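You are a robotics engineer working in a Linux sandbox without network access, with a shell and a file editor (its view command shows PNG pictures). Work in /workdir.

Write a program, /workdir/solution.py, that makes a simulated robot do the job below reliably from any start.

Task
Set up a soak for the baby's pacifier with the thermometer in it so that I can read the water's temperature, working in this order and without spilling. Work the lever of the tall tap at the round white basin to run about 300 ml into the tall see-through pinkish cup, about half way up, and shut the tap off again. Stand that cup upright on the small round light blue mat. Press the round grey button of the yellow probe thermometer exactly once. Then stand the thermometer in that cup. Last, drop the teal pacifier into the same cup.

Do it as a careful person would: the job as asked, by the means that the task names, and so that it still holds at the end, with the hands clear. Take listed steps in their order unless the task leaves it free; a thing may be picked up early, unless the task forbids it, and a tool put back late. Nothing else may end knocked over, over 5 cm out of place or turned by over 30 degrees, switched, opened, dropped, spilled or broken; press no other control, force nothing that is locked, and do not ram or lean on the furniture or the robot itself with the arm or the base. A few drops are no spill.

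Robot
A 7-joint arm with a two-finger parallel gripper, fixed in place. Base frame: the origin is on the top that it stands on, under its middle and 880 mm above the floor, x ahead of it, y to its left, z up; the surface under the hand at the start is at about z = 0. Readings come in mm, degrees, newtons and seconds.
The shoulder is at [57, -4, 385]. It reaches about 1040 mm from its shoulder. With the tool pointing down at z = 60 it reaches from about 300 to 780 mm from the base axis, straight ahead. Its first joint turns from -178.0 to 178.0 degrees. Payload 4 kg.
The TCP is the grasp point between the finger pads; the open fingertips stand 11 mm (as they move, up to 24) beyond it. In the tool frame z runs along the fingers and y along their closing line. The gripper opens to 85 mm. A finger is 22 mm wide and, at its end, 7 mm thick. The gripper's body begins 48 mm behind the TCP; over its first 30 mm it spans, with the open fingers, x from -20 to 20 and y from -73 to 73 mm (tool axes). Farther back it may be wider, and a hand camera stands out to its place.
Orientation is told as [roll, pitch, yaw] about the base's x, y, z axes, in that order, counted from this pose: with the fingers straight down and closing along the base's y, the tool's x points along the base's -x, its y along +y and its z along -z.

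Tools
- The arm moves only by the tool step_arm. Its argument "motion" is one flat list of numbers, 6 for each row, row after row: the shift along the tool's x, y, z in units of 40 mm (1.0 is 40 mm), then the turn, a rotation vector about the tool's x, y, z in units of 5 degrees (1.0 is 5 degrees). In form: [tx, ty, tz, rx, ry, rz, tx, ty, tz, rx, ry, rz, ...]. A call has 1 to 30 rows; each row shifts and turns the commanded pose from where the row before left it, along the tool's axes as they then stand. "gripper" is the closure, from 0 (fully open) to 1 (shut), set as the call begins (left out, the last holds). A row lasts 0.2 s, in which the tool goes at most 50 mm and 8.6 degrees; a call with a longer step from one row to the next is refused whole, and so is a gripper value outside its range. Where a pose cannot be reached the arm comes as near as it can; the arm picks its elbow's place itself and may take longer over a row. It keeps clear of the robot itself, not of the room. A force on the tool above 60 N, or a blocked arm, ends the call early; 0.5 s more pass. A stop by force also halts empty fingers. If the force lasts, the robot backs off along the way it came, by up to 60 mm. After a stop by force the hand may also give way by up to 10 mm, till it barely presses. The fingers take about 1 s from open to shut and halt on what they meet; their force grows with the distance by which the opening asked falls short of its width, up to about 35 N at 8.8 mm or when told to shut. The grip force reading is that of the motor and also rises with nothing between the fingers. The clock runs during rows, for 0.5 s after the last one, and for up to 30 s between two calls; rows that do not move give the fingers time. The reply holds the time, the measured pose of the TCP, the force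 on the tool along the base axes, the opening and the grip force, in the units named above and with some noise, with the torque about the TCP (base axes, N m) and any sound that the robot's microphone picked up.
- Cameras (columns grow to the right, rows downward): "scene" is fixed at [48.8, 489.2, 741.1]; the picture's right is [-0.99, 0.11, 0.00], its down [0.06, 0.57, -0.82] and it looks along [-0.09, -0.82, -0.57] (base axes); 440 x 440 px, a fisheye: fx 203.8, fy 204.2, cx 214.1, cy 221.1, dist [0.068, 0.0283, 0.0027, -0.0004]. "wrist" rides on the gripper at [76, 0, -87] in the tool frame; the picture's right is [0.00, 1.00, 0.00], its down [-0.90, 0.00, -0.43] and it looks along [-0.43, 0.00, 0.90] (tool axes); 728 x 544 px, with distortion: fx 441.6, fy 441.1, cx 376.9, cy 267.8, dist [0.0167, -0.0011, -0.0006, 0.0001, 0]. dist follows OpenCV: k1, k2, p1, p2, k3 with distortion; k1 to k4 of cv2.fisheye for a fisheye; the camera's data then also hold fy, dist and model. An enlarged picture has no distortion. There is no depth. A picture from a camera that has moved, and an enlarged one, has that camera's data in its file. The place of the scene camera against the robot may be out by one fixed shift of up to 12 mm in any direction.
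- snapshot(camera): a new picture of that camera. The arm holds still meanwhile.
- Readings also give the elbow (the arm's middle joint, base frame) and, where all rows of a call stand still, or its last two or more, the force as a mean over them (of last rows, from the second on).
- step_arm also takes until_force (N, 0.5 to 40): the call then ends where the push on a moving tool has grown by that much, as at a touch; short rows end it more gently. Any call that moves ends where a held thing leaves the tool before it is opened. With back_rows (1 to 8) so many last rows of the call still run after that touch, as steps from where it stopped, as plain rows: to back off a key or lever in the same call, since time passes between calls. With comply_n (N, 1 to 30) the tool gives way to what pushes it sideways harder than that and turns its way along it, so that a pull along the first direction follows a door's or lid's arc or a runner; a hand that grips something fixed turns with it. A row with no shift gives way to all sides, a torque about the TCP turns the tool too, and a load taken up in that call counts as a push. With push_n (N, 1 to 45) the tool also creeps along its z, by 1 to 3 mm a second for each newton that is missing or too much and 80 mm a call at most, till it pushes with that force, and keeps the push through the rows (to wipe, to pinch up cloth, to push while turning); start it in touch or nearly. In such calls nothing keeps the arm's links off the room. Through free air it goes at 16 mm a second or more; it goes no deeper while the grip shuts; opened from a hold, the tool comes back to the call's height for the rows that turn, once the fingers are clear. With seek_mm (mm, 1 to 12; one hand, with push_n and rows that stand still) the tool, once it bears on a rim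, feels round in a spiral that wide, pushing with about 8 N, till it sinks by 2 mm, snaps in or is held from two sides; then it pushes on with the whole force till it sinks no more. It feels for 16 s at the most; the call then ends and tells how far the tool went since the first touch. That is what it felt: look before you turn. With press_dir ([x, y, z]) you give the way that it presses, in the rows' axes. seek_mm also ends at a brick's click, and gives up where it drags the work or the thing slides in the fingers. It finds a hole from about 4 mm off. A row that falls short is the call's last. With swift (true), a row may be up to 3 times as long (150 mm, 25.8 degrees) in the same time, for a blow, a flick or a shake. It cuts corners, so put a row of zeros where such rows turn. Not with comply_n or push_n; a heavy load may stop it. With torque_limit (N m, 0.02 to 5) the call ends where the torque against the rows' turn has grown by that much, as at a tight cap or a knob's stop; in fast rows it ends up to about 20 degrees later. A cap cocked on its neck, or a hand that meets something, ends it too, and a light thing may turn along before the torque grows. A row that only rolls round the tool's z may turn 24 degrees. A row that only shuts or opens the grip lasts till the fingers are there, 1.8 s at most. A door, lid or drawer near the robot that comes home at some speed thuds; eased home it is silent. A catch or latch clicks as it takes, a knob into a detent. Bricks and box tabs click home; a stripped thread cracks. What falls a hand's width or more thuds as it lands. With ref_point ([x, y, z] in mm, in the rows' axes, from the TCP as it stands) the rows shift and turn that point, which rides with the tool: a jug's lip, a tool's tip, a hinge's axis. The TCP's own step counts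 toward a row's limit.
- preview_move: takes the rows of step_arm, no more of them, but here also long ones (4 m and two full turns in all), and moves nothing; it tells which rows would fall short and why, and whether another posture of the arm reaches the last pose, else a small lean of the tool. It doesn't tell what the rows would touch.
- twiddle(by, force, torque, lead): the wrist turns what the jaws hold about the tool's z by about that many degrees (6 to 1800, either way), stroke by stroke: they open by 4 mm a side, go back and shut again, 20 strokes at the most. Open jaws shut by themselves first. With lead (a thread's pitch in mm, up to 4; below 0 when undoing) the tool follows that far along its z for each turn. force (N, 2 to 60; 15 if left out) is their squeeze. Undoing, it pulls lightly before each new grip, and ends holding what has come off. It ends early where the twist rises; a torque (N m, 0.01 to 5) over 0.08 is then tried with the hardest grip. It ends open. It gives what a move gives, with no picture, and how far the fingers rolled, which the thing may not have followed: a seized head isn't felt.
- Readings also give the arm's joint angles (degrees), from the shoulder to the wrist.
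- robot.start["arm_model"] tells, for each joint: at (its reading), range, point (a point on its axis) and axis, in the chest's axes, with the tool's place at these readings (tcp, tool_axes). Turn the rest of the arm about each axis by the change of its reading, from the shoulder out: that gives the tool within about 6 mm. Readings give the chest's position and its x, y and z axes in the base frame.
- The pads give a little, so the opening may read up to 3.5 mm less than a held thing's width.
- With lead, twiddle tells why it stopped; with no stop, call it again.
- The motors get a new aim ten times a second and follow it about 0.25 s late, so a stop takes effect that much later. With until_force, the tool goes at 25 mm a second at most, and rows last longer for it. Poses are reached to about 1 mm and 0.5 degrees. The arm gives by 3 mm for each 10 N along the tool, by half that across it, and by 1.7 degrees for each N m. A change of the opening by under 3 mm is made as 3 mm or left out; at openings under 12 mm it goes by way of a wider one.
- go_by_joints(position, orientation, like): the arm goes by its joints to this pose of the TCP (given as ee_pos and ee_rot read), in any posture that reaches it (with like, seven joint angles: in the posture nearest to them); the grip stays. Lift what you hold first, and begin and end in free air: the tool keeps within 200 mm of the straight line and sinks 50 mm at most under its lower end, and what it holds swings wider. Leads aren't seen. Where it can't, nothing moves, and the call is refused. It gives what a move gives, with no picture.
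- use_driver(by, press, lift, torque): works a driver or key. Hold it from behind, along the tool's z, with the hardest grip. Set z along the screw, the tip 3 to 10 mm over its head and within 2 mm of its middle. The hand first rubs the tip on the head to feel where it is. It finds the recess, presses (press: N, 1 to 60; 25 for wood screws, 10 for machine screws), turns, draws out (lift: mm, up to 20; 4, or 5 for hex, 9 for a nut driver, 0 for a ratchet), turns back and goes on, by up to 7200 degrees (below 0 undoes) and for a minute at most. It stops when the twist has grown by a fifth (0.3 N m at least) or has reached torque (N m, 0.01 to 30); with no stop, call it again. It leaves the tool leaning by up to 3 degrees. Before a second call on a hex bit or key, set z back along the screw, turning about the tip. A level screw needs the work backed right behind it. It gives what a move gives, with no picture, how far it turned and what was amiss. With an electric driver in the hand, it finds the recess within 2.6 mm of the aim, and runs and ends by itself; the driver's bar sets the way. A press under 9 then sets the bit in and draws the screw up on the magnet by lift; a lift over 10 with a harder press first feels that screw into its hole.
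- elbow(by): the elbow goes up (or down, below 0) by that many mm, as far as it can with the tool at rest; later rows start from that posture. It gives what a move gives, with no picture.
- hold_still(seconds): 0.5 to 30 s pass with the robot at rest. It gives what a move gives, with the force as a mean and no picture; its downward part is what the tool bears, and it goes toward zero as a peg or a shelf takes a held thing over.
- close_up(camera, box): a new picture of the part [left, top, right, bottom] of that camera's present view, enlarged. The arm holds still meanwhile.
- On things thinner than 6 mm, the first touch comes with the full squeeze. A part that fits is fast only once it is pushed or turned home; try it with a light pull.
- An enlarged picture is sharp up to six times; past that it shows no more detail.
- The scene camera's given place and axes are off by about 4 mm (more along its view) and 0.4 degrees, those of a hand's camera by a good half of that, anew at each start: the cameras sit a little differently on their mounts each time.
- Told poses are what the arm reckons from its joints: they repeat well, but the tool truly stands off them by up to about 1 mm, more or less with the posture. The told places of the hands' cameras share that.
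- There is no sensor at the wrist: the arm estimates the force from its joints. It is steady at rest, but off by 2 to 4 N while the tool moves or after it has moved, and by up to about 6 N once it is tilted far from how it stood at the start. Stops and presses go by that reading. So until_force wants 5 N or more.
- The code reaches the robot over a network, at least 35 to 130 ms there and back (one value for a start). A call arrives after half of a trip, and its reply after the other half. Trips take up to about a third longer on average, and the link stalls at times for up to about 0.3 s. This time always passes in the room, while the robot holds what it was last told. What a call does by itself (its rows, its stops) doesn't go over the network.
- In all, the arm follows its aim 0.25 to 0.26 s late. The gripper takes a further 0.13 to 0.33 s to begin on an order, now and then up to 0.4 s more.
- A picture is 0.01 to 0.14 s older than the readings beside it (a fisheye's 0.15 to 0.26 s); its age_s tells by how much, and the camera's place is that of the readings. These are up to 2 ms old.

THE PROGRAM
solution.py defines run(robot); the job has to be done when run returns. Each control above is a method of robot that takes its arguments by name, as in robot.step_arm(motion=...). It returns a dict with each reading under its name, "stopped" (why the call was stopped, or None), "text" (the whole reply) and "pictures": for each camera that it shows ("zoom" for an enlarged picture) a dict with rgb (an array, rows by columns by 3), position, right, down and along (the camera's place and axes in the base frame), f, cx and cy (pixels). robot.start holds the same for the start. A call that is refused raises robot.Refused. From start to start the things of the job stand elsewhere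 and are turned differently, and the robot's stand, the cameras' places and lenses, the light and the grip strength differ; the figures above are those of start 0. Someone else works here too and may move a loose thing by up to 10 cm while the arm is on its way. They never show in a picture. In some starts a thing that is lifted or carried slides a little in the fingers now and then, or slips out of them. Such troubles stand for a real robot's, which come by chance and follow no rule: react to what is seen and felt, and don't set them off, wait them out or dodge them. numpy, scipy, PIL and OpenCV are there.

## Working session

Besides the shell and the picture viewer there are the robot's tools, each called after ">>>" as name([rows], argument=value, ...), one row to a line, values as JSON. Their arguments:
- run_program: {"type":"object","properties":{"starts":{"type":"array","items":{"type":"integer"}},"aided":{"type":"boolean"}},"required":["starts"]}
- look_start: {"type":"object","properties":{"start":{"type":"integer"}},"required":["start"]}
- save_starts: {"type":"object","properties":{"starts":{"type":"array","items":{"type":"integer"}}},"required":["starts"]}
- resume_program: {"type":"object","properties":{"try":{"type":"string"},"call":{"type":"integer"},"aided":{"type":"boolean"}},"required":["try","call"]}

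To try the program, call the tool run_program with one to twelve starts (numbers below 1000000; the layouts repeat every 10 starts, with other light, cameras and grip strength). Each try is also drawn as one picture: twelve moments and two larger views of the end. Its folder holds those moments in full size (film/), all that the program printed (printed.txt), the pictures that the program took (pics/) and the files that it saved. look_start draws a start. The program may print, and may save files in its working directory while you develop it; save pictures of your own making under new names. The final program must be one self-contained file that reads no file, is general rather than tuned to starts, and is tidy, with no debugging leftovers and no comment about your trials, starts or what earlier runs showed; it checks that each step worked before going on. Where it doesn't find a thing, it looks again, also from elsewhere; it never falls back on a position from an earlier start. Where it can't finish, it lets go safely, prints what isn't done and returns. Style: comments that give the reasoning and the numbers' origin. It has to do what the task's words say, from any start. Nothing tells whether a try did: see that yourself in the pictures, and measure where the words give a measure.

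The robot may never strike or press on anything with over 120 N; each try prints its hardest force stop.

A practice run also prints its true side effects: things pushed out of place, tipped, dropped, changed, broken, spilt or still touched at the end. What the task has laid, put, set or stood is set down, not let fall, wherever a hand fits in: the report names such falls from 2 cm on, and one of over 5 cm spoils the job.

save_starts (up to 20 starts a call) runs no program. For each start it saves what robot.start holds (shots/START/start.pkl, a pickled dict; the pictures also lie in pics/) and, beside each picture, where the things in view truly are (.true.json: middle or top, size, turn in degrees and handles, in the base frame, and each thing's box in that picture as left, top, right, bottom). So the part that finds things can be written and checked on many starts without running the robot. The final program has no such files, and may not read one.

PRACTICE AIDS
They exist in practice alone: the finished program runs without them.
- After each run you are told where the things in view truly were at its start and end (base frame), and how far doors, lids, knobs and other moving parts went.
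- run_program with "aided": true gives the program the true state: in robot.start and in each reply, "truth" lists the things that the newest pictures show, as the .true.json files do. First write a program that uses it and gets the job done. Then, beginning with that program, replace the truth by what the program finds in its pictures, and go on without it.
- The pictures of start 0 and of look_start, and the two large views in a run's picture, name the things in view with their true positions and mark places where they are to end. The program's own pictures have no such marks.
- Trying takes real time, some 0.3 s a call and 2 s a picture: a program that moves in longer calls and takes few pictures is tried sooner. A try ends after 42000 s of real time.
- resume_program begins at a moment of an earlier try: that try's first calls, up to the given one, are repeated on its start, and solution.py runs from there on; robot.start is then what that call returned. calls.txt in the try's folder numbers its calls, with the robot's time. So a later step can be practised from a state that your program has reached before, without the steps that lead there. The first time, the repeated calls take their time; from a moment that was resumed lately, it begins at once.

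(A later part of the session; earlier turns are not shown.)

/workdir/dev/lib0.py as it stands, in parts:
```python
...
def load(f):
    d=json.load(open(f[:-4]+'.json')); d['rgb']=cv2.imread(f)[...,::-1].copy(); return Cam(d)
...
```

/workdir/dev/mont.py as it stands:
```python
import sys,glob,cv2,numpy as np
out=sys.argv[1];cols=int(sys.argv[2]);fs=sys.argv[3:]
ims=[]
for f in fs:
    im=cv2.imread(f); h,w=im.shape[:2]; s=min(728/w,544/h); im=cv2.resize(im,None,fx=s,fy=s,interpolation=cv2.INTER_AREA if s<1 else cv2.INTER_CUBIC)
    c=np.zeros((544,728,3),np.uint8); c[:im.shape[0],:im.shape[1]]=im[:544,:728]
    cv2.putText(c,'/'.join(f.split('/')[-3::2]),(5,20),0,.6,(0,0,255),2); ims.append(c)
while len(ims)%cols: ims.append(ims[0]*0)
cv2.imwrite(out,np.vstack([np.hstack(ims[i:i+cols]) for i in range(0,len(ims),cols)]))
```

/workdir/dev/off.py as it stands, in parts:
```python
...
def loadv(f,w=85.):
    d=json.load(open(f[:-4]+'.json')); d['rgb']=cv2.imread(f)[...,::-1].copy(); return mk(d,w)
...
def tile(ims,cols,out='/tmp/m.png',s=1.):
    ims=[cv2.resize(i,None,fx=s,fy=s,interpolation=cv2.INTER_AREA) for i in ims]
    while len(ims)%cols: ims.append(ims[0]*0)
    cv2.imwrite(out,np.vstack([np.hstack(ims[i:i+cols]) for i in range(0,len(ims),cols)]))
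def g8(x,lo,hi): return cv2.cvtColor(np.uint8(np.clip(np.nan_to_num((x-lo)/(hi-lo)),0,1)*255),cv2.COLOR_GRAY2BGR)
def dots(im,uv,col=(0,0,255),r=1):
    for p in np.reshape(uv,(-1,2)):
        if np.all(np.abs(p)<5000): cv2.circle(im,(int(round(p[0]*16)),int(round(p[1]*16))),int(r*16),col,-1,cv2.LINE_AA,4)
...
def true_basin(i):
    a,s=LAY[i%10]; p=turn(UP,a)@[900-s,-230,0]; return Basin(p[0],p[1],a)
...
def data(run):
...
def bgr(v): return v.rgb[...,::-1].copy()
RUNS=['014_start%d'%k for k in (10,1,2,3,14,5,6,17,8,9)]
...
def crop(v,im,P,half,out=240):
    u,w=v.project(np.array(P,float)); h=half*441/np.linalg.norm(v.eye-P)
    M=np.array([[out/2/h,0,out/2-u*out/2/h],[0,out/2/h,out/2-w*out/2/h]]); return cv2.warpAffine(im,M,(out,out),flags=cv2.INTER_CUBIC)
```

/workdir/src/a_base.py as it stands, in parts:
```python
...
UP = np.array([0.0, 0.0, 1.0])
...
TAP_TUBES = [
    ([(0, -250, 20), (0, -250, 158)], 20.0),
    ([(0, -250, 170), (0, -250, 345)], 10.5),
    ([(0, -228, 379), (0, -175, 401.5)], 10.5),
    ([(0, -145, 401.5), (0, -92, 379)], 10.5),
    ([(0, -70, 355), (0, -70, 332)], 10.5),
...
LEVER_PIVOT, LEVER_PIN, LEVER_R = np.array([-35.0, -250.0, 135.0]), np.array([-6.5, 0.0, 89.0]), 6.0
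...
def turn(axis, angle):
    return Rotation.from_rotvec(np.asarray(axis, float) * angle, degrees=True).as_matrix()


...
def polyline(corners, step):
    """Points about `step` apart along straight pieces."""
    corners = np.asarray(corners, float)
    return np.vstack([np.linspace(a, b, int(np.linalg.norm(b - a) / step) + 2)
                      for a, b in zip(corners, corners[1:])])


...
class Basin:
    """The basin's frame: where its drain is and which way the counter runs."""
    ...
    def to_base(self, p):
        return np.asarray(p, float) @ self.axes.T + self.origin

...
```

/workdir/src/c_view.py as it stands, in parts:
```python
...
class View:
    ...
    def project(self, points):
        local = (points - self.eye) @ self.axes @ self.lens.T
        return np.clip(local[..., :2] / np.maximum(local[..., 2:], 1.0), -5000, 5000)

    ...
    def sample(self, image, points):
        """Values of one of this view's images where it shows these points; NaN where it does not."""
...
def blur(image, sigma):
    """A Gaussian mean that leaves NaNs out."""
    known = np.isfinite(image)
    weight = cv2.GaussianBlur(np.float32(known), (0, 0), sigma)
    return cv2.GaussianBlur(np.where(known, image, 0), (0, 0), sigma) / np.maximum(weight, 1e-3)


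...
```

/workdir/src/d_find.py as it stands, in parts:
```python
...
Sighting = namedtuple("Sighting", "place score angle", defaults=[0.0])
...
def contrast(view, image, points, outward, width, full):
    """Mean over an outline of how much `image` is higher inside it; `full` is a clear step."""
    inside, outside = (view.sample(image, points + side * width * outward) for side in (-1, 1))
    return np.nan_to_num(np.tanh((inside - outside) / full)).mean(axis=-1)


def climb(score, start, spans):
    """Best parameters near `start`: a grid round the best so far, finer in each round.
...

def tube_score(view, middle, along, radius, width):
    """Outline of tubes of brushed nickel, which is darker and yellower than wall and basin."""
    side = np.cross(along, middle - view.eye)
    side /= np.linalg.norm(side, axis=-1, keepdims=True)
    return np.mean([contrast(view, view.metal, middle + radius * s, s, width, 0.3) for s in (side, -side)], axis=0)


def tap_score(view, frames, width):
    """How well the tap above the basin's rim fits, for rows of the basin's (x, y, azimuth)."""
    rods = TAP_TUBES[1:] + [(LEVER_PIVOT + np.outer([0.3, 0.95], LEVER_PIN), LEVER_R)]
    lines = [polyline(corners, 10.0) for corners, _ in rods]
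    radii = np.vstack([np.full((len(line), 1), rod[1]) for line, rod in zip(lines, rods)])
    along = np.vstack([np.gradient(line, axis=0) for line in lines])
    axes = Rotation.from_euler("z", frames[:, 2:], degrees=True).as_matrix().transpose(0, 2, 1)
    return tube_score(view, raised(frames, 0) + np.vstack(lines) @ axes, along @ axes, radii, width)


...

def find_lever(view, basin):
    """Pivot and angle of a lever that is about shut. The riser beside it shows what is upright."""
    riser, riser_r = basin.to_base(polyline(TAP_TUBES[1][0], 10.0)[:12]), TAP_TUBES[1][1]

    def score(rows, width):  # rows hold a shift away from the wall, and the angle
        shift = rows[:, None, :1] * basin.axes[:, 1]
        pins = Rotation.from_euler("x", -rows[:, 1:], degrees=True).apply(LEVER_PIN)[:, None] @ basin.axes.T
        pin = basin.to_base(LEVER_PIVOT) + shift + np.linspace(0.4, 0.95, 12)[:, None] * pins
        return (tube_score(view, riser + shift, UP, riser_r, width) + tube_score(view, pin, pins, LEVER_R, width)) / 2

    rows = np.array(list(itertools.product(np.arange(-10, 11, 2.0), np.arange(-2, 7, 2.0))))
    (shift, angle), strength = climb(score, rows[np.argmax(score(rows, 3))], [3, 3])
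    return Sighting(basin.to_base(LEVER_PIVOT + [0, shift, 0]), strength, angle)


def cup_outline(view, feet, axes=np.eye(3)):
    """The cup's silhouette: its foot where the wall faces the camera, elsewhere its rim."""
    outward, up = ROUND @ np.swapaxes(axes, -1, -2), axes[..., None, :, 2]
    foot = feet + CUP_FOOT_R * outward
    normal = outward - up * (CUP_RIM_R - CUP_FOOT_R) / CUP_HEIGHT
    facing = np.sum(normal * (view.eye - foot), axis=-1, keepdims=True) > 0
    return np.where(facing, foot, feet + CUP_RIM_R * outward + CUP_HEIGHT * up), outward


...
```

```bash
cd /workdir; ls runs/015_start0 runs/015_start0/pics | head -60; cat runs/015_start0/log.txt | cut -c1-220 | head -150
```

```text
runs/015_start0:
calls.txt
film
film.png
log.txt
pics
printed.txt
solution.py

runs/015_start0/pics:
000_scene.json
000_scene.png
000_wrist.json
000_wrist.png
002_wrist.json
002_wrist.png
005_wrist.json
005_wrist.png
006_wrist.json
006_wrist.png
008_wrist.json
008_wrist.png
012_wrist.json
012_wrist.png
014_wrist.json
014_wrist.png
016_wrist.json
016_wrist.png
018_wrist.json
018_wrist.png
021_wrist.json
021_wrist.png
025_wrist.json
025_wrist.png
027_wrist.json
027_wrist.png
029_wrist.json
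029_wrist.png
032_wrist.json
032_wrist.png
034_wrist.json
034_wrist.png
038_wrist.json
038_wrist.png
040_wrist.json
040_wrist.png
042_wrist.json
042_wrist.png
045_wrist.json
045_wrist.png
047_wrist.json
047_wrist.png
050_wrist.json
050_wrist.png
053_wrist.json
053_wrist.png
073_wrist.json
073_wrist.png
077_wrist.json
077_wrist.png
[  0    0.0] > survey ()
[  1    4.8]    go_b   p [425.9  54.3 550.5] w 85.2 F [-0.4  1.6  0. ] q [ -2  -3 -10  85  -1  83 161] 
[  2    4.8]    snap
[  2    4.8] < find_drain S([ 903.8 -231.7    0. ], 0.75, 0.0) 
[  3   13.9]    go_b   p [ 597.3 -152.8  529.5] w 85.2 F [ 0.2 -0.4  2.7] q [-16   1   2 108 -10  16  11] 
[  3   13.9] < reach look at [ 904. -232.  200.] way 0 of 90 cost 0.0 gap [60.] cpu 0.3
[  4   13.9]    snap
[  4   13.9] < camera_shift ([ 0.3  1.2 -0.1], 0.80) 
[  5   13.9]    snap
[  5   13.9] < find_drain S([ 902.5 -225.8    0. ], 0.90, 0.0) 
[  5   13.9] < fit_basin (Basin([ 901.  -231.1], 0.9), 0.78) 
[  5   13.9] < find_basin (Basin([ 901.  -231.1], 0.9), 0.78) 
[  6   17.8]    go_b   p [ 646.8 -248.5  425.8] w 85.2 F [-0.7  0.2  2. ] q [-13  20   6 118 -19 -26  11] 
[  6   17.8] < reach look at [ 904. -391.  240.] way 36 of 90 cost 5.0 gap [60.] cpu 0.2
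[  7   17.8]    snap
[  7   17.8] < fit_basin (Basin([ 901.  -231.5], 1.0), 0.80) 
[  8   23.0]    go_b   p [ 527.2 -296.9  419.7] w 85.2 F [1.7 1.1 0.3] q [-33  15   1  93  -3  44   6] 
[  8   23.0] < reach look at [ 633. -356.    0.] way 0 of 90 cost 0.0 gap [60.] cpu 0.5
[  9   23.8]    step 1  p [ 527.5 -296.8  419.8] w 85.2 F [ 1.3  0.5 -0.2]  
[ 10   23.8]    snap
[ 11   25.0]    step 2  p [ 573.3 -296.9  419.3] w 85.2 F [-0.4 -0.7  1.7]  
[ 12   25.0]    snap
[ 13   26.5]    step 3  p [ 527.7 -251.7  419. ] w 85.2 F [ 2.6 -0.4  1.7]  
[ 14   26.5]    snap
[ 15   27.9]    step 3  p [ 482.5 -296.5  419.6] w 85.2 F [1.4 1.1 1.8]  
[ 16   27.9]    snap
[ 17   29.3]    step 3  p [ 527.7 -342.4  419.1] w 85.2 F [0.3 1.  0.6]  
[ 18   29.3]    snap
[ 18   29.3] < find_cup S([739.5  52.9   0. ], 0.35, 0.0) 
[ 18   29.3] < find_cup S([740.2  53.6   0. ], 0.34, 0.0) 
[ 18   29.3] < find_cup S([740.   52.8   0. ], 0.33, 0.0) 
[ 18   29.3] < find_mat S([626.6 -34.7   4. ], 0.36, 0.0) 
[ 18   29.3] < find_mat S([ 445.8 -479.4    4. ], 0.11, 0.0) 
[ 18   29.3] < find_mat S([626.2 -34.2   4. ], 0.28, 0.0) 
[ 18   29.3] < find_thermometer S([ 486.6 -187.7    7. ], 0.16, 130.3) 
[ 18   29.3] < find_thermometer S([ 473.1 -241.2    7. ], 0.21, 202.6) 
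[ 18   29.3] < find_thermometer S([ 474.9 -211.8    7. ], 0.16, 157.7) 
[ 18   29.3] < find_pacifier S([ 681.2 -243.9   26. ], 0.91, 158.2) 
[ 19   40.4]    go_b   p [576.6 -28.3 419.1] w 85.2 F [ 0.6 -0.1  2.3] q [-4 11  0 99  0 43  1] 
[ 19   40.4] < reach look at [698. -35.   0.] way 0 of 90 cost 0.0 gap [60.] cpu 0.6
[ 20   41.2]    step 1  p [576.4 -29.4 420.3] w 85.2 F [0.6 0.7 2. ]  
[ 21   41.2]    snap
[ 22   42.4]    step 2  p [622.5 -28.8 419.2] w 85.2 F [-0.7  0.9  3.1]  
[ 23   42.4]    snap
[ 24   43.8]    step 3  p [576.3  15.6 419.7] w 85.2 F [-0.1 -2.1  0.8]  
[ 25   43.8]    snap
[ 26   45.4]    step 3  p [532.2 -28.8 418.9] w 85.2 F [2.1 2.5 1.9]  
[ 27   45.4]    snap
[ 28   46.8]    step 3  p [576.5 -73.9 419.2] w 85.2 F [-1.2  1.   0.7]  
[ 29   46.8]    snap
[ 29   46.8] < find_cup S([738.9  51.8   0. ], 0.66, 0.0) 
[ 29   46.8] < find_mat S([627.3 -33.    4. ], 0.77, 0.0) 
[ 29   46.8] < find_thermometer S([275.9 -65.4   7. ], 0.46, 219.6) 
[ 29   46.8] < find_thermometer S([45.  0.  7.], 0.00, 0.0) 
[ 29   46.8] < find_thermometer S([273.8 -62.7   7. ], 0.49, 217.1) 
[ 29   46.8] < find_pacifier S([ 681.8 -240.5   26. ], 0.84, -172.0) 
[ 30   58.8]    go_b   p [ 463.4 -151.1  431. ] w 85.2 F [1.4 1.5 1. ] q [-20  15   1  85   0  78   3] 
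[ 30   58.8] < reach look at [ 399. -130.    0.] way 12 of 90 cost 16.7 gap [60.] cpu 0.5
[ 31   59.6]    step 1  p [ 463.4 -151.   431.8] w 85.2 F [1.4 1.  1. ]  
[ 32   59.6]    snap
[ 33   61.0]    step 2  p [ 508.8 -150.5  431.3] w 85.2 F [-0.7  1.9 -0.8]  
[ 34   61.0]    snap
[ 35   62.4]    step 3  p [ 462.9 -105.8  430.9] w 85.2 F [ 0.8 -0.9  1.7]  
[ 36   62.4]    snap
[ 37   63.8]    step 3  p [ 418.7 -151.6  431.5] w 85.2 F [1.9 1.4 0.6]  
[ 38   63.8]    snap
[ 39   65.2]    step 3  p [ 464.3 -195.6  431.9] w 85.2 F [0.7 2.  0.5]  
[ 40   65.2]    snap
[ 40   65.2] < find_cup S([ 26.2 -88.2   0. ], 0.28, 0.0) 
[ 40   65.2] < find_cup S([ 16.8 250.1   0. ], 0.30, 0.0) 
[ 40   65.2] < find_cup S([ 29.4 -77.1   0. ], 0.24, 0.0) 
[ 40   65.2] < find_mat S([626.1 -33.4   4. ], 0.58, 0.0) 
[ 40   65.2] < find_thermometer S([ 561.8 -251.7    7. ], 0.19, 329.5) 
[ 40   65.2] < find_thermometer S([ 564.6 -248.9    7. ], 0.19, 331.7) 
[ 40   65.2] < find_thermometer S([ 569.2 -237.3    7. ], 0.21, 345.2) 
[ 40   65.2] < find_pacifier S([0. 0. 0.], 0.00, 0.0) 
[ 40   65.2] < find_pacifier S([0. 0. 0.], 0.00, 0.0) 
[ 40   65.2] < find_pacifier S([0. 0. 0.], 0.00, 0.0) 
[ 40   65.2] > fill_cup ()
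[ 40   65.2] > cup_under_spout ()
[ 40   65.2] > move_cup ([ 902.2 -301.5   12. ])
[ 40   65.2] > take (cup, function, 38)
[ 40   65.2] > come_over (cup, function, 38)
[ 40   65.2] > locate (cup)
[ 41   80.7]    go_b   p [589.3  41.5 273.4] w 85.2 F [-0.3 -1.   0.1] q [  6  23   1 127   0 -12  -1] 
[ 41   80.7] < reach look at [739.  52.  62.] way 0 of 90 cost 0.0 gap [60.] cpu 0.3
[ 42   80.7]    snap
[ 42   80.7] < find_cup S([738.7  50.8   0. ], 0.67, 0.0) 
[ 42   80.7] < locate S([738.7  50.8   0. ], 0.67, 0.0) 
[ 43   83.1]    go_b   p [735.4  95.1 201.8] w 85.2 F [ 1.  -0.1  1.1] q [22 45 16 96 -6  4 -2] 
[ 44   84.9]    step 2 {'gripper': 0.5529411764705883} p [735.9  94.9 202. ] w 38.4 F [ 1.  -0.2  1.2]  
[ 44   84.9] < reach the cup way 0 of 11 cost 0.0 gap [60.] cpu 0.1
[ 45   84.9]    snap
[ 45   84.9] < find_cup S([739.9  51.2   0. ], 0.65, 0.0) 
[ 46   86.2]    step 1  p [736.9  95.5 202. ] w 38.4 F [1.3 0.1 1. ]  
[ 46   86.2] < come_over (([736.8  95.6 202. ], arr(3, 3)), ([736.8  95.6 127. ], arr(3, 3))) 
[ 47   90.0]    step 16 {'until_force': 8} p [736.4  96.6 126.4] w 38.4 F [-0.2  0.5  2.8]  
[ 48   91.8]    step 2 {'gripper': 1.0} p [736.8  96.5 125.7] w 9.2 F [-0.3  0.5  1.3]  
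[ 48   91.8] < take ([-80.2  32.1 102. ], arr(3, 3)) 
[ 49   93.2]    step 4  p [736.1  96.8 151.7] w 9.2 F [ 0.2  1.2 -0.7]  
[ 49   93.2] > carry_cup ([ 902.2 -301.5   12. ], False)
[ 50   97.3]    step 9  p [737.   95.7 287.1] w 9.2 F [-1.3 -0.8 -0.5]  
[ 51  101.3]    step 17  p [ 813.9 -161.   285.3] w 9.2 F [-0.1  1.6  1.6]  
[ 52  104.4]    step 12  p [ 915.4 -260.4  163.3] w 9.2 F [1.1 0.7 0.7]  
[ 52  104.4] > set_down (([ 916.3 -259.3  139. ], arr(3, 3)))
[ 53  107.4]    step 12 {'until_force': 6} p [ 916.6 -258.5  137.9] w 9.2 F [ 0.3 -0.9  4.4]  stopped in row 12: the force on the tool changed by as much as was asked; the commanded pose now lies on the row's line, as fa
[ 53  107.4] > release ((([ 916.3 -259.3  214. ], arr(3, 3))))
[ 54  109.0]    step 2 {'gripper': 0.5529411764705883} p [ 916.7 -258.5  137.8] w 38.1 F [ 0.1 -0.7  4. ]  
[ 55  110.6]    step 4  p [ 915.9 -259.3  214.1] w 38.1 F [ 0.  -0.6  0.5]  
[ 55  110.6] > locate (cup)
[ 56  114.7]    go_b   p [ 859.7 -137.1  333.6] w 38.1 F [ 0.3 -1.5  1.1] q [-13  46  -3  88   4 -19  -2] 
[ 57  117.0]    go_b   p [ 700.5 -234.2  221.2] w 38.1 F [ 0.8 -2.2  2.2] q [-22  48   0 114   4 -45  -1] 
[ 58  118.8]    step 2 {'gripper': 0.0} p [ 700.5 -234.3  221.3] w 85.2 F [ 0.7 -2.4  2.1]  
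[ 58  118.8] < reach look at [ 902. -301.   74.] way 0 of 90 cost 0.0 gap [57.] cpu 0.3
[ 59  118.8]    snap
[ 59  118.8] < find_cup S([ 906.1 -303.    12. ], 0.60, 0.0) 
[ 59  118.8] < locate S([ 906.1 -303.    12. ], 0.60, 0.0) 
[ 59  118.8] < cup_under_spout [ 906.1 -303.    12. ] cpu 3.0
[ 59  118.8] > water_in_cup ()
[ 59  118.8] < water_level (32.10, 0.14) 
[ 59  118.8] < water_in_cup 0.00 
[ 59  118.8] > work_lever (8.33)
[ 60  121.7]    go_b   p [ 782.8 -445.8  250.2] w 85.2 F [-1.4 -0.5  2.3] q [-42  58 -13  76  18 -15  -3] 
[ 61  123.5]    step 2 {'gripper': 0.5058823529411764} p [ 783.  -445.5  251.4] w 42.0 F [-1.5 -1.4  2.1]  
[ 61  123.5] < reach the lever way 0 of 12 cost 0.0 gap [60.] cpu 0.2
[ 61  123.5] > see_lever ()
[ 62  123.5]    snap
[ 62  123.5] < find_lever S([ 870.3 -480.9  135. ], 0.55, 6.3) 
[ 62  123.5] < see_lever False 
[ 62  123.5] < work_lever FAILED the lever was not seen shut
[ 62  123.5] < fill_cup FAILED the lever was not seen shut
[ 62  123.5] > recover ()
[ 62  123.5] > make_sure_tap_is_shut ()
[ 62  123.5] > fill_cup ()
[ 62  123.5] > cup_under_spout ()
[ 62  123.5] > locate (cup)
[ 63  126.5]    go_b   p [ 704.8 -235.9  221.8] w 42.0 F [ 0.3 -1.6  1.4] q [-22  48  -1 113   3 -44  -1] 
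[ 64  128.3]    step 2 {'gripper': 0.0} p [ 704.8 -236.   221.8] w 84.8 F [ 0.1 -1.8  1.2]  
[ 64  128.3] < reach look at [ 906. -303.   74.] way 0 of 90 cost 0.0 gap [57.] cpu 0.3
[ 65  128.3]    snap
[ 65  128.3] < find_cup S([ 906.3 -302.9   12. ], 0.62, 0.0) 
[ 65  128.3] < locate S([ 906.3 -302.9   12. ], 0.62, 0.0) 
[ 65  128.3] < cup_under_spout [ 906.3 -302.9   12. ] 
[ 65  128.3] > water_in_cup ()
[ 65  128.3] < water_level (28.00, 0.15) 
[ 65  128.3] < water_in_cup 0.00 
[ 65  128.3] > work_lever (8.33)
[ 66  131.2]    go_b   p [ 782.5 -445.6  250.8] w 84.8 F [0.6 1.5 1.8] q [-42  58 -13  76  19 -15  -4] 
[ 67  133.0]    step 2 {'gripper': 0.5058823529411764} p [ 782.9 -445.3  251. ] w 42.0 F [0.8 1.6 1.7]  
[ 67  133.0] < reach the lever way 0 of 12 cost 0.0 gap [60.] cpu 0.2
```

```bash
cd /workdir; python dev/mont.py /tmp/m.png 2 runs/015_start0/pics/{045,050,053,073}_wrist.png; grep -n snap runs/015_start0/calls.txt | tail -12; cat dev/off.py
```

```text
38:38 63.9 s snapshot
40:40 65.4 s snapshot
42:42 80.8 s snapshot
45:45 85.1 s snapshot
59:59 118.9 s snapshot
62:62 123.6 s snapshot
65:65 128.4 s snapshot
68:68 133.1 s snapshot
71:71 138.0 s snapshot
74:74 142.7 s snapshot
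77:77 147.5 s snapshot
80:80 152.2 s snapshot
import glob,os,pickle,json,time,sys
for _f in sorted(glob.glob('/workdir/src/[a-x]_*.py')): exec(compile(open(_f).read(),_f,'exec'))
np.set_printoptions(precision=1,suppress=True,linewidth=160)
class FakeArm:
    camera_shift=np.zeros(3)
    def __init__(s,d,w=85.):
        C=np.column_stack([d['right'],d['down'],d['along']])
        CAMR=np.array([[0,1,0],[-.9021,0,-.4316],[-.4316,0,.9021]]).T
        s.axes=C@CAMR.T; s.position=np.array(d['position'])-s.axes@CAMERA_AT; s.opening=w
def mk(d,w=85.):
    v=View(d,FakeArm(d,w)); v.rgb=d['rgb']; return v
def loadv(f,w=85.):
    d=json.load(open(f[:-4]+'.json')); d['rgb']=cv2.imread(f)[...,::-1].copy(); return mk(d,w)
def start(i): return pickle.load(open(f'/workdir/shots/{i}/start.pkl','rb'))
def tile(ims,cols,out='/tmp/m.png',s=1.):
    ims=[cv2.resize(i,None,fx=s,fy=s,interpolation=cv2.INTER_AREA) for i in ims]
    while len(ims)%cols: ims.append(ims[0]*0)
    cv2.imwrite(out,np.vstack([np.hstack(ims[i:i+cols]) for i in range(0,len(ims),cols)]))
def g8(x,lo,hi): return cv2.cvtColor(np.uint8(np.clip(np.nan_to_num((x-lo)/(hi-lo)),0,1)*255),cv2.COLOR_GRAY2BGR)
def dots(im,uv,col=(0,0,255),r=1):
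    for p in np.reshape(uv,(-1,2)):
        if np.all(np.abs(p)<5000): cv2.circle(im,(int(round(p[0]*16)),int(round(p[1]*16))),int(r*16),col,-1,cv2.LINE_AA,4)
LAY={0:(0,0),1:(0,100),2:(-45,0),3:(45,50),4:(0,0),5:(45,0),6:(0,100),7:(45,0),8:(0,100),9:(0,0)}
def true_basin(i):
    a,s=LAY[i%10]; p=turn(UP,a)@[900-s,-230,0]; return Basin(p[0],p[1],a)
class FR:
    Refused=RuntimeError
    def __init__(s,i): s.start=start(i)
class A0: camera_shift=np.zeros(3)
CAL=[True]
def data(run):
    i,pics=pickle.load(open(glob.glob(f'/workdir/runs/{run}/data.pkl')[0],'rb')); out={}
    for tag,d,p,ax,w,truth in pics:
        d['rgb']=cv2.imdecode(d['rgb'],1); a=A0(); a.position,a.axes,a.opening=p,ax,w
        
        v=View(d,a); v.arm=a; v.rgb=d['rgb']; v.truth={t['name']:t for t in truth or []}; out.setdefault(tag,[]).append(v)
    if CAL[0]:
        vs=out['survey']+out['basin']+out['scanB'][:1]; sh=camera_shift(vs,vs[-1].arm)[0]
        for v in sum(out.values(),[]): v.eye=v.eye+v.arm.axes@sh
    return i,out
def bgr(v): return v.rgb[...,::-1].copy()
RUNS=['014_start%d'%k for k in (10,1,2,3,14,5,6,17,8,9)]
TT=pickle.load(open('/workdir/dev/T.pkl','rb'))
def crop(v,im,P,half,out=240):
    u,w=v.project(np.array(P,float)); h=half*441/np.linalg.norm(v.eye-P)
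    M=np.array([[out/2/h,0,out/2-u*out/2/h],[0,out/2/h,out/2-w*out/2/h]]); return cv2.warpAffine(im,M,(out,out),flags=cv2.INTER_CUBIC)
```

View /tmp/m.png

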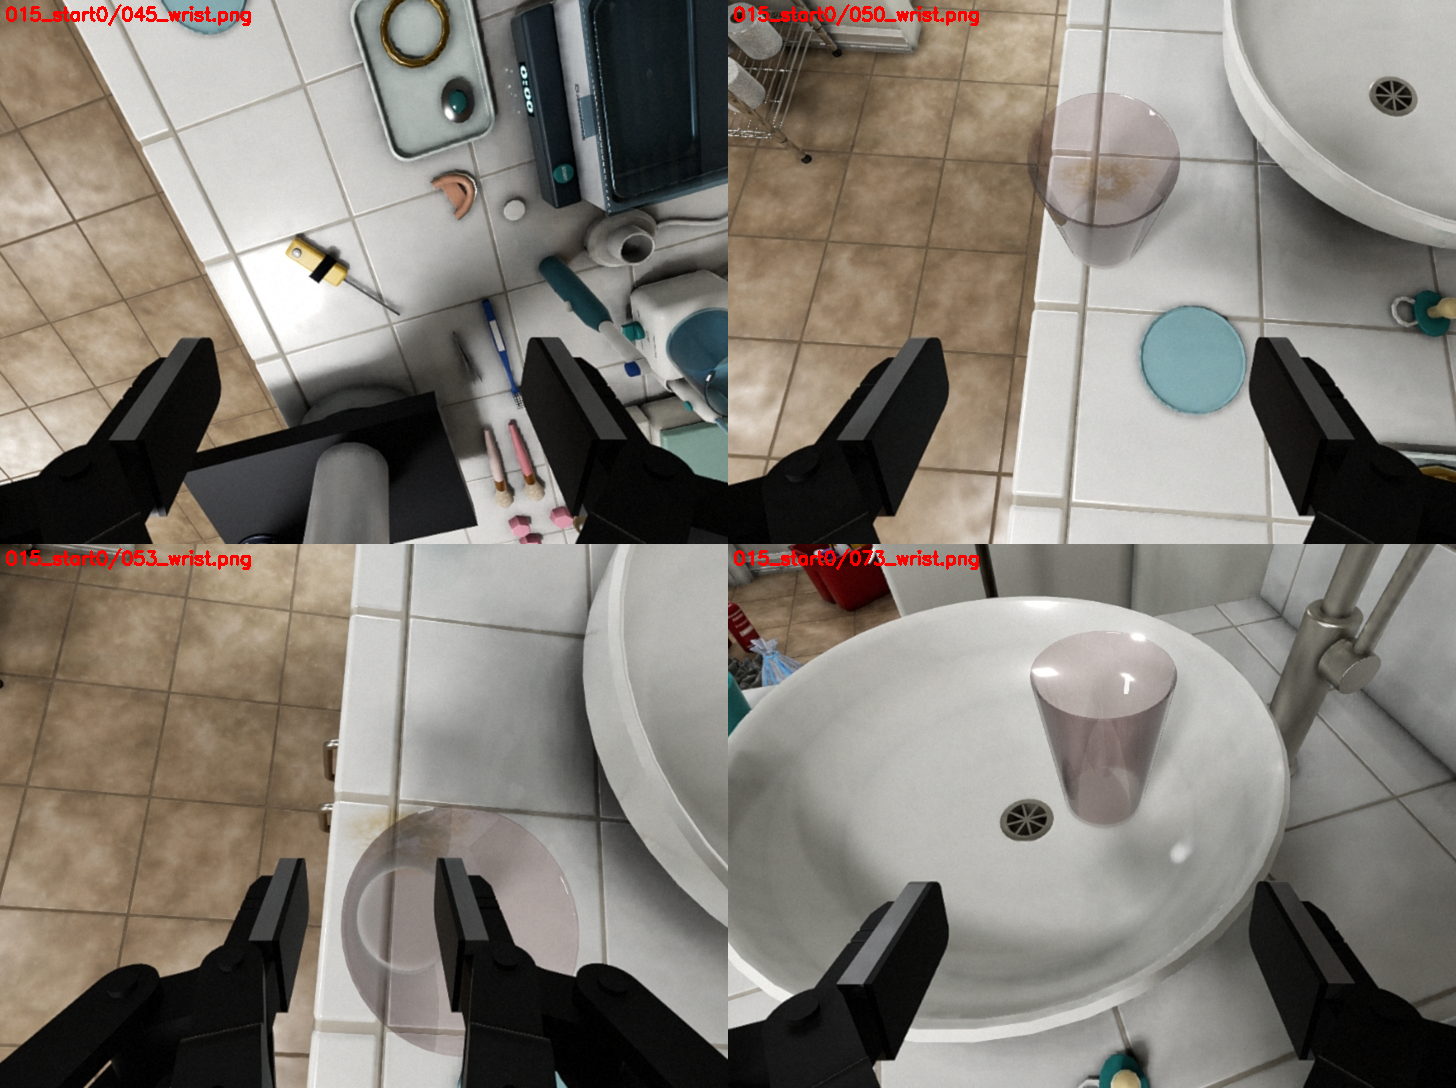

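```bash
cd /workdir; ls runs/015_start0/pics/*.png | tail -12; cat > dev/l1.py <<'EOF'
exec(open('/workdir/dev/off.py').read())
import sys
f=sorted(glob.glob('/workdir/runs/015_start0/pics/*_wrist.png'))
v=loadv('/workdir/runs/015_start0/pics/077_wrist.png',42.)
b=Basin(901,-231.5,1.0)
l=find_lever(v,b); print(l)
im=bgr(v)
im=cv2.undistort(im,v.lens,np.array(json.load(open('/workdir/runs/015_start0/pics/077_wrist.json'))['dist']))
im2=im.copy()
pin=l.place+np.linspace(0,1,12)[:,None]*(b.axes@turn([1,0,0],-l.angle)@LEVER_PIN)
dots(im2,v.project(pin)); dots(im2,v.project(b.to_base(polyline(TAP_TUBES[1][0],10.))),(0,255,0))
tile([im,im2,g8(v.metal,-.2,.8),g8(v.light,-2,.3)],2)
EOF
python dev/l1.py
```

```text
runs/015_start0/pics/045_wrist.png
runs/015_start0/pics/047_wrist.png
runs/015_start0/pics/050_wrist.png
runs/015_start0/pics/053_wrist.png
runs/015_start0/pics/073_wrist.png
runs/015_start0/pics/077_wrist.png
runs/015_start0/pics/080_wrist.png
runs/015_start0/pics/084_wrist.png
runs/015_start0/pics/087_wrist.png
runs/015_start0/pics/091_wrist.png
runs/015_start0/pics/094_wrist.png
runs/015_start0/pics/098_wrist.png
Sighting(place=array([ 870.3, -479.9,  135. ]), score=np.float32(0.5549896), angle=np.float64(5.9352))
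```

View /tmp/m.png

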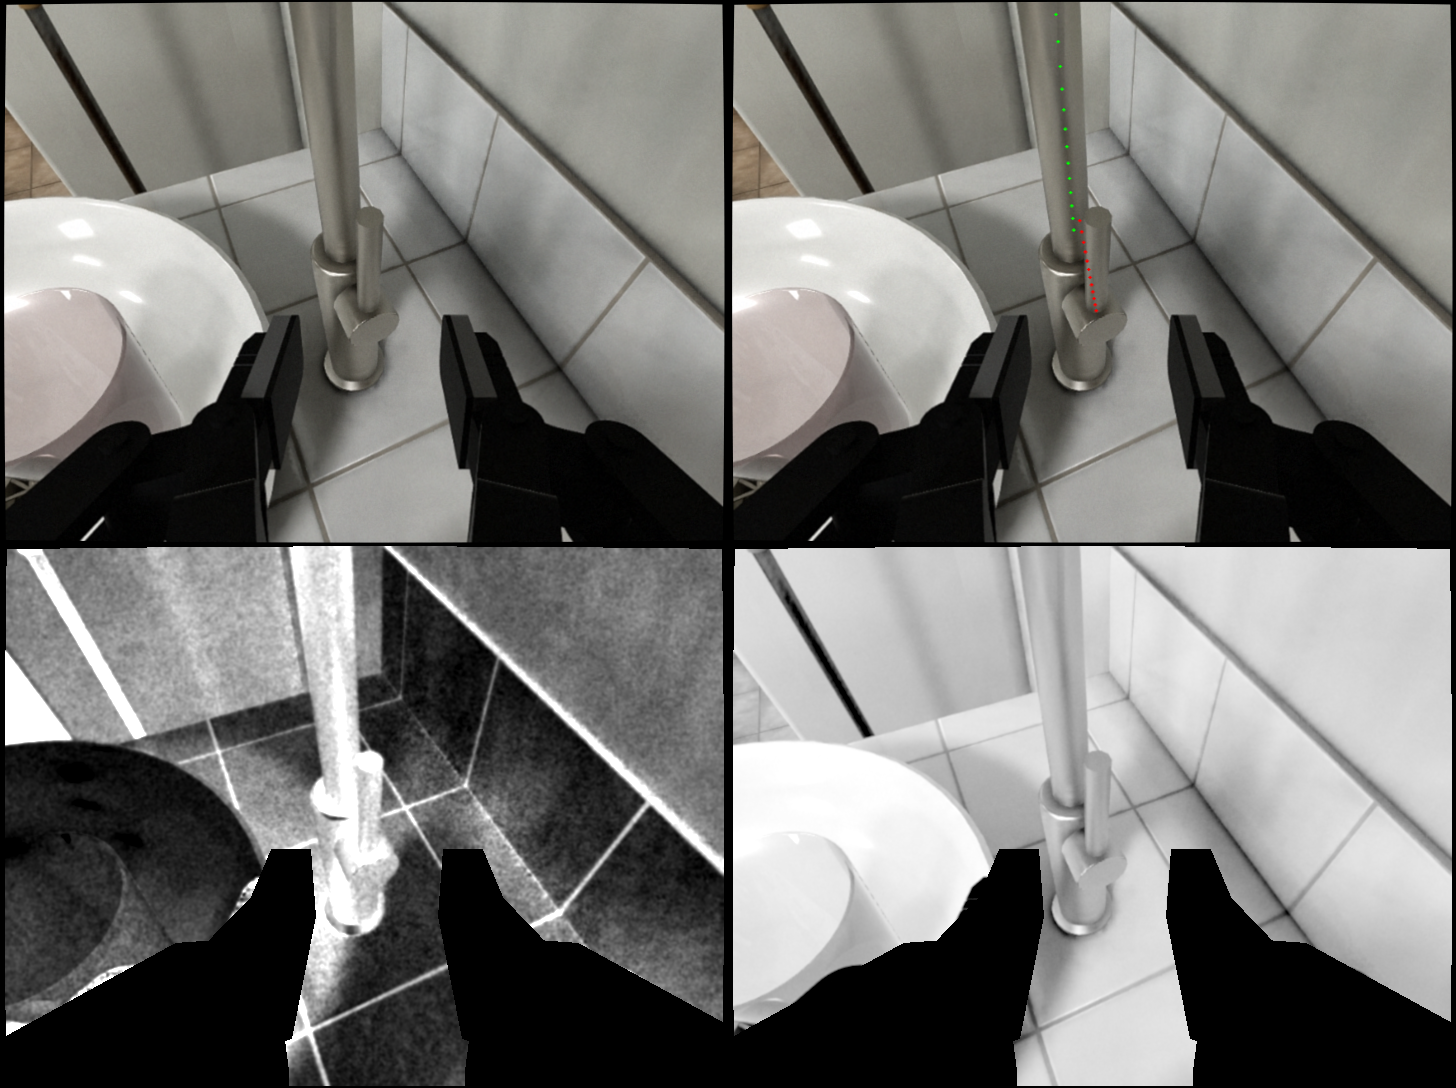

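```bash
cd /workdir; grep -l find_lever dev/*.py; cat dev/t20.py | head -40; python - <<'EOF'
exec(open('/workdir/dev/off.py').read())
i,d=data(RUNS[0]); print({k:len(v) for k,v in d.items()})
for k,v in d.items():
    if 'lev' in k: 
        for w in v: print(k,w.arm.position,w.arm.axes[:,2],w.arm.opening)
EOF
```

```text
dev/dbg.py
dev/l1.py
dev/t18.py
dev/t19.py
dev/t9.py
exec(open('/workdir/dev/off.py').read())
def L(f,w):
    return loadv(f'runs/012_start0/pics/{f}_wrist.png',w),FakeArm(json.load(open(f'runs/012_start0/pics/{f}_wrist.json')),w)
v0,a0=L('109',28.1); p0=(np.array([274,-62,7.]),turn(UP,-143)); rel=a0.axes.T@p0[1]; o=a0.axes.T@(p0[0]-a0.position)
print(o+rel@TIP)
for f,w in (('111',28.1),('114',28.1),('116',28.1),('118',28.1),('121',50)):
    v,a=L(f,w)
    for d in ((0,0,0),(6,4,10),(-6,-4,-25)):
        ax=a.axes@rel@turn([0,1,0],d[2]); mid=a.position+a.axes@(o+rel@[GRIP_AT+d[0],0,d[1]])-GRIP_AT*ax[:,0]
        t=time.time(); (m,ax),s=fit_held_thermometer(v0,p0,v,(mid,ax)); print(f,a.axes.T@(m+ax@TIP-a.position),'%.2f'%s,'%.1f'%(time.time()-t))
{'survey': 1, 'basin': 1, 'scanB': 5, 'shelf': 2, 'scanA': 5, 'thermo': 1, 'mat': 1, 'paci': 1, 'cup': 1, 'tap': 1, 'lever': 1}
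lever [ 788.6 -404.9  264. ] [ 0.6 -0.6 -0.4] 85.2
```

```bash
cd /workdir; python - <<'EOF'
p='src/d_find.py'
s=open(p).read()
old=s[s.index("def tube_score"):s.index("def tap_score")]
new='''def tube_score(view, middle, along, radius, width, sides=(-1, 1)):
    """Outline of tubes of brushed nickel, which is darker and yellower than wall and basin.

    Of a tube that runs upward, side 1 is the right one.
    """
    right = np.cross(middle - view.eye, along)
    right /= np.linalg.norm(right, axis=-1, keepdims=True)
    return np.mean([contrast(view, view.metal, middle + radius * side * right, side * right, width, 0.3)
                    for side in sides], axis=0)


'''
s=s.replace(old,new)
old=s[s.index("def find_lever"):s.index("def cup_outline")]
new='''def find_lever(view, basin):
    """Pivot and angle of a lever that is about shut.

    The pin's left edge may lie in front of the riser, so only its right edge counts, and the
    riser only from where it shows above the pin.
    """
    riser, riser_r = basin.to_base(np.linspace((0, -250, 205), (0, -250, 275), 12)), TAP_TUBES[1][1]

    def score(rows, width):  # rows hold a shift away from the wall, and the angle
        shift = rows[:, None, :1] * basin.axes[:, 1]
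        pins = Rotation.from_euler("x", -rows[:, 1:], degrees=True).apply(LEVER_PIN)[:, None] @ basin.axes.T
        pin = basin.to_base(LEVER_PIVOT) + shift + np.linspace(0.35, 0.92, 12)[:, None] * pins
        return (tube_score(view, riser + shift, UP, riser_r, width)
                + tube_score(view, pin, pins, LEVER_R, width, sides=[1])) / 2

    rows = np.array(list(itertools.product(np.arange(-10, 11, 2.0), np.arange(-2, 7, 2.0))))
    (shift, angle), strength = climb(score, rows[np.argmax(score(rows, 3))], [3, 3])
    return Sighting(basin.to_base(LEVER_PIVOT + [0, shift, 0]), strength, angle)


'''
s=s.replace(old,new)
open(p,'w').write(s)
EOF
cat > dev/l2.py <<'EOF'
exec(open('/workdir/dev/off.py').read())
def ev(v,tb,tag):
    out=[]
    for dx,dy,da in ((0,0,0),(1,-1.5,1),(-3,3,-1),(3,3,0)):
        b=Basin(tb.origin[0]+dx,tb.origin[1]+dy,tb.azimuth+da)
        l=find_lever(v,b)
        pin=l.place+b.axes@turn([1,0,0],-l.angle)@LEVER_PIN*68/89; tp=tb.to_base(LEVER_PIVOT+LEVER_PIN*68/89)
        out.append('lat %.1f a %.1f s %.2f'%((pin-tp)@v.axes[:,0],l.angle,l.score))
    print(tag,' | '.join(out))
ev(loadv('/workdir/runs/015_start0/pics/077_wrist.png',42.),true_basin(0),'new')
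for r in RUNS:
    i,d=data(r); ev(d['lever'][0],true_basin(i),r)
EOF
python dev/l2.py
```

```text
new lat -4.1 a 1.7 s 0.78 | lat -3.9 a 1.2 s 0.81 | lat -4.0 a 2.0 s 0.64 | lat -3.6 a 0.7 s 0.82
014_start10 lat -2.3 a 2.3 s 0.97 | lat -1.7 a 1.0 s 0.96 | lat -3.1 a 4.1 s 0.94 | lat -1.8 a 0.3 s 0.95
014_start1 lat -3.4 a 2.1 s 0.96 | lat -2.5 a 1.1 s 0.96 | lat -3.9 a 3.8 s 0.92 | lat -2.8 a 0.8 s 0.96
014_start2 lat -2.5 a 2.8 s 0.95 | lat -1.7 a 1.2 s 0.93 | lat -3.9 a 5.4 s 0.89 | lat -2.5 a 2.8 s 0.95
014_start3 lat -1.5 a 2.6 s 0.95 | lat -1.3 a 1.8 s 0.95 | lat -2.3 a 3.5 s 0.95 | lat -0.9 a 0.6 s 0.95
014_start14 lat -1.3 a 2.9 s 0.98 | lat -0.5 a 1.6 s 0.97 | lat -2.4 a 4.9 s 0.95 | lat -0.8 a 1.6 s 0.97
014_start5 lat -3.7 a 2.7 s 0.94 | lat -3.3 a 2.2 s 0.92 | lat -4.3 a 3.8 s 0.92 | lat -3.2 a 1.3 s 0.92
014_start6 lat -1.8 a 1.8 s 0.98 | lat -1.1 a 0.6 s 0.98 | lat -2.9 a 4.4 s 0.94 | lat -1.6 a 1.1 s 0.97
014_start17 lat -2.4 a 2.4 s 0.96 | lat -1.6 a 1.8 s 0.96 | lat -2.8 a 3.5 s 0.96 | lat -1.6 a 1.2 s 0.96
014_start8 lat -2.5 a 2.6 s 0.95 | lat -1.6 a 1.5 s 0.95 | lat -4.0 a 4.9 s 0.89 | lat -2.0 a 1.5 s 0.96
014_start9 lat -0.2 a 1.9 s 0.94 | lat 1.0 a -0.4 s 0.94 | lat -1.7 a 4.2 s 0.92 | lat 0.6 a 0.2 s 0.95
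```

```bash
cd /workdir; cat > dev/l1.py <<'EOF'
exec(open('/workdir/dev/off.py').read())
ims=[]
v0=loadv('/workdir/runs/015_start0/pics/077_wrist.png',42.)
for v,b in [(v0,true_basin(0))]+[(data(r)[1]['lever'][0],true_basin(data(r)[0])) for r in RUNS[:2]]:
    l=find_lever(v,b); print(l)
    for pl,ang,col in ((l.place,l.angle,(0,0,255)),(b.to_base(LEVER_PIVOT),0,(0,255,0))):
        im=g8(v.metal,-.2,1.2)
        pv=b.axes@turn([1,0,0],-ang)@LEVER_PIN
        pin=pl+np.linspace(0,1,12)[:,None]*pv
        ris=b.to_base(polyline(TAP_TUBES[1][0],10.))+pl-b.to_base(LEVER_PIVOT)
        for P,al,r in ((pin,pv,6),(ris,UP,10.5)):
            rt=np.cross(P-v.eye,al); rt/=np.linalg.norm(rt,axis=1,keepdims=True)
            dots(im,v.project(P+r*rt),col,.7); dots(im,v.project(P-r*rt),col,.7)
        ims.append(crop(v,im,b.to_base([-20,-250,215]),75,480))
tile(ims[::2]+ims[1::2],3)
EOF
python dev/l1.py
```

```text
Sighting(place=array([ 865. , -477.5,  135. ]), score=np.float32(0.77946913), angle=np.float64(1.6839999999999997))
Sighting(place=array([ 865. , -479.5,  135. ]), score=np.float32(0.9679067), angle=np.float64(2.3456))
Sighting(place=array([ 765. , -477.7,  135. ]), score=np.float32(0.96016806), angle=np.float64(2.0864000000000003))
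```

View /tmp/m.png

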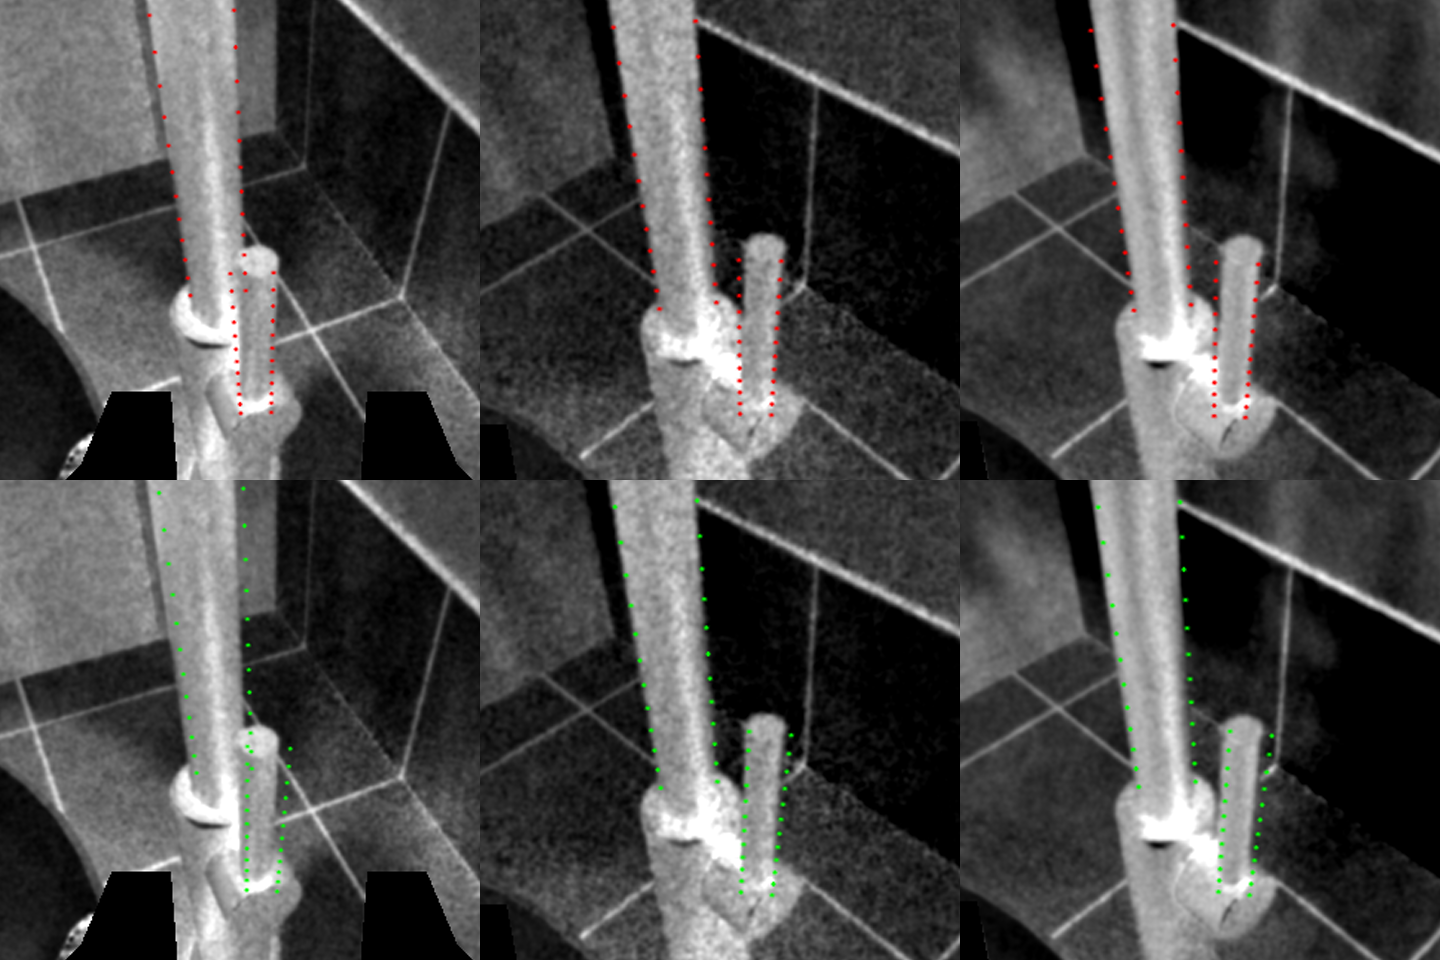

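```bash
cd /workdir; cat > dev/l3.py <<'EOF'
exec(open('/workdir/dev/off.py').read())
V=[(data(r)[1]['lever'][0],true_basin(data(r)[0])) for r in RUNS]
v0=loadv('/workdir/runs/015_start0/pics/077_wrist.png',42.); v0.eye=v0.eye+np.column_stack([0*UP,v0.axes[:,0],0*UP])@[0,1.2,0]
V.append((v0,true_basin(0)))
def edges(v,P,al):
    rt=np.cross(P-v.eye,al); rt/=np.linalg.norm(rt,axis=1,keepdims=True)
    ts=np.arange(-18,18,.1)
    pr=v.sample(blur(v.metal,.7),P[None]+ts[:,None,None]*rt[None]).mean(1)
    g=np.gradient(ndimage.gaussian_filter1d(pr,3))
    return ts,g
for v,b in V:
    out=[]
    for z in ((205,240),(240,275)):
        ts,g=edges(v,b.to_base(np.linspace((0,-250,z[0]),(0,-250,z[1]),20)),UP)
        l,r=ts[np.nanargmax(np.where(ts<0,g,0))],ts[np.nanargmin(np.where(ts>0,g,0))]; out.append('riser c %.1f r %.1f'%((l+r)/2,(r-l)/2))
    for z in ((.45,.68),(.68,.92)):
        ts,g=edges(v,b.to_base(LEVER_PIVOT+np.linspace(*z,20)[:,None]*LEVER_PIN),b.axes@LEVER_PIN)
        l,r=ts[np.nanargmax(np.where((ts<0)&(ts>-10),g,0))],ts[np.nanargmin(np.where((ts>0)&(ts<10),g,0))]; out.append('pin c %.1f r %.1f right %.1f'%((l+r)/2,(r-l)/2,r))
    print(' | '.join(out))
EOF
python dev/l3.py
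```

```text
riser c -0.4 r 10.5 | riser c -0.5 r 10.6 | pin c 2.0 r 2.5 right 4.4 | pin c -1.5 r 5.4 right 3.8
riser c -1.4 r 10.3 | riser c -1.1 r 10.7 | pin c -2.0 r 5.4 right 3.4 | pin c -2.4 r 5.5 right 3.0
riser c -0.1 r 10.5 | riser c 0.1 r 10.7 | pin c 1.5 r 2.7 right 4.2 | pin c -1.5 r 5.3 right 3.8
riser c 0.4 r 10.6 | riser c 0.3 r 10.6 | pin c 2.6 r 2.7 right 5.2 | pin c -0.9 r 5.5 right 4.5
riser c 1.3 r 10.4 | riser c 1.3 r 10.5 | pin c 2.8 r 2.9 right 5.7 | pin c -0.3 r 5.3 right 5.0
riser c -1.5 r 10.4 | riser c -1.3 r 10.5 | pin c 1.3 r 1.9 right 3.2 | pin c -2.7 r 5.3 right 2.6
riser c -0.2 r 10.6 | riser c -0.0 r 10.7 | pin c 2.3 r 2.4 right 4.7 | pin c -1.3 r 5.4 right 4.0
riser c -0.1 r 10.4 | riser c 0.1 r 10.6 | pin c 1.3 r 3.6 right 4.8 | pin c -1.0 r 5.3 right 4.2
riser c -0.2 r 10.3 | riser c -0.1 r 10.5 | pin c -1.1 r 5.8 right 4.6 | pin c -1.6 r 5.1 right 3.5
riser c 1.4 r 10.6 | riser c 1.5 r 10.6 | pin c 3.0 r 3.1 right 6.0 | pin c 0.4 r 5.7 right 6.0
riser c -1.2 r 10.7 | riser c -1.3 r 10.7 | pin c -3.1 r 6.9 right 3.8 | pin c 0.4 r 3.6 right 3.9
```

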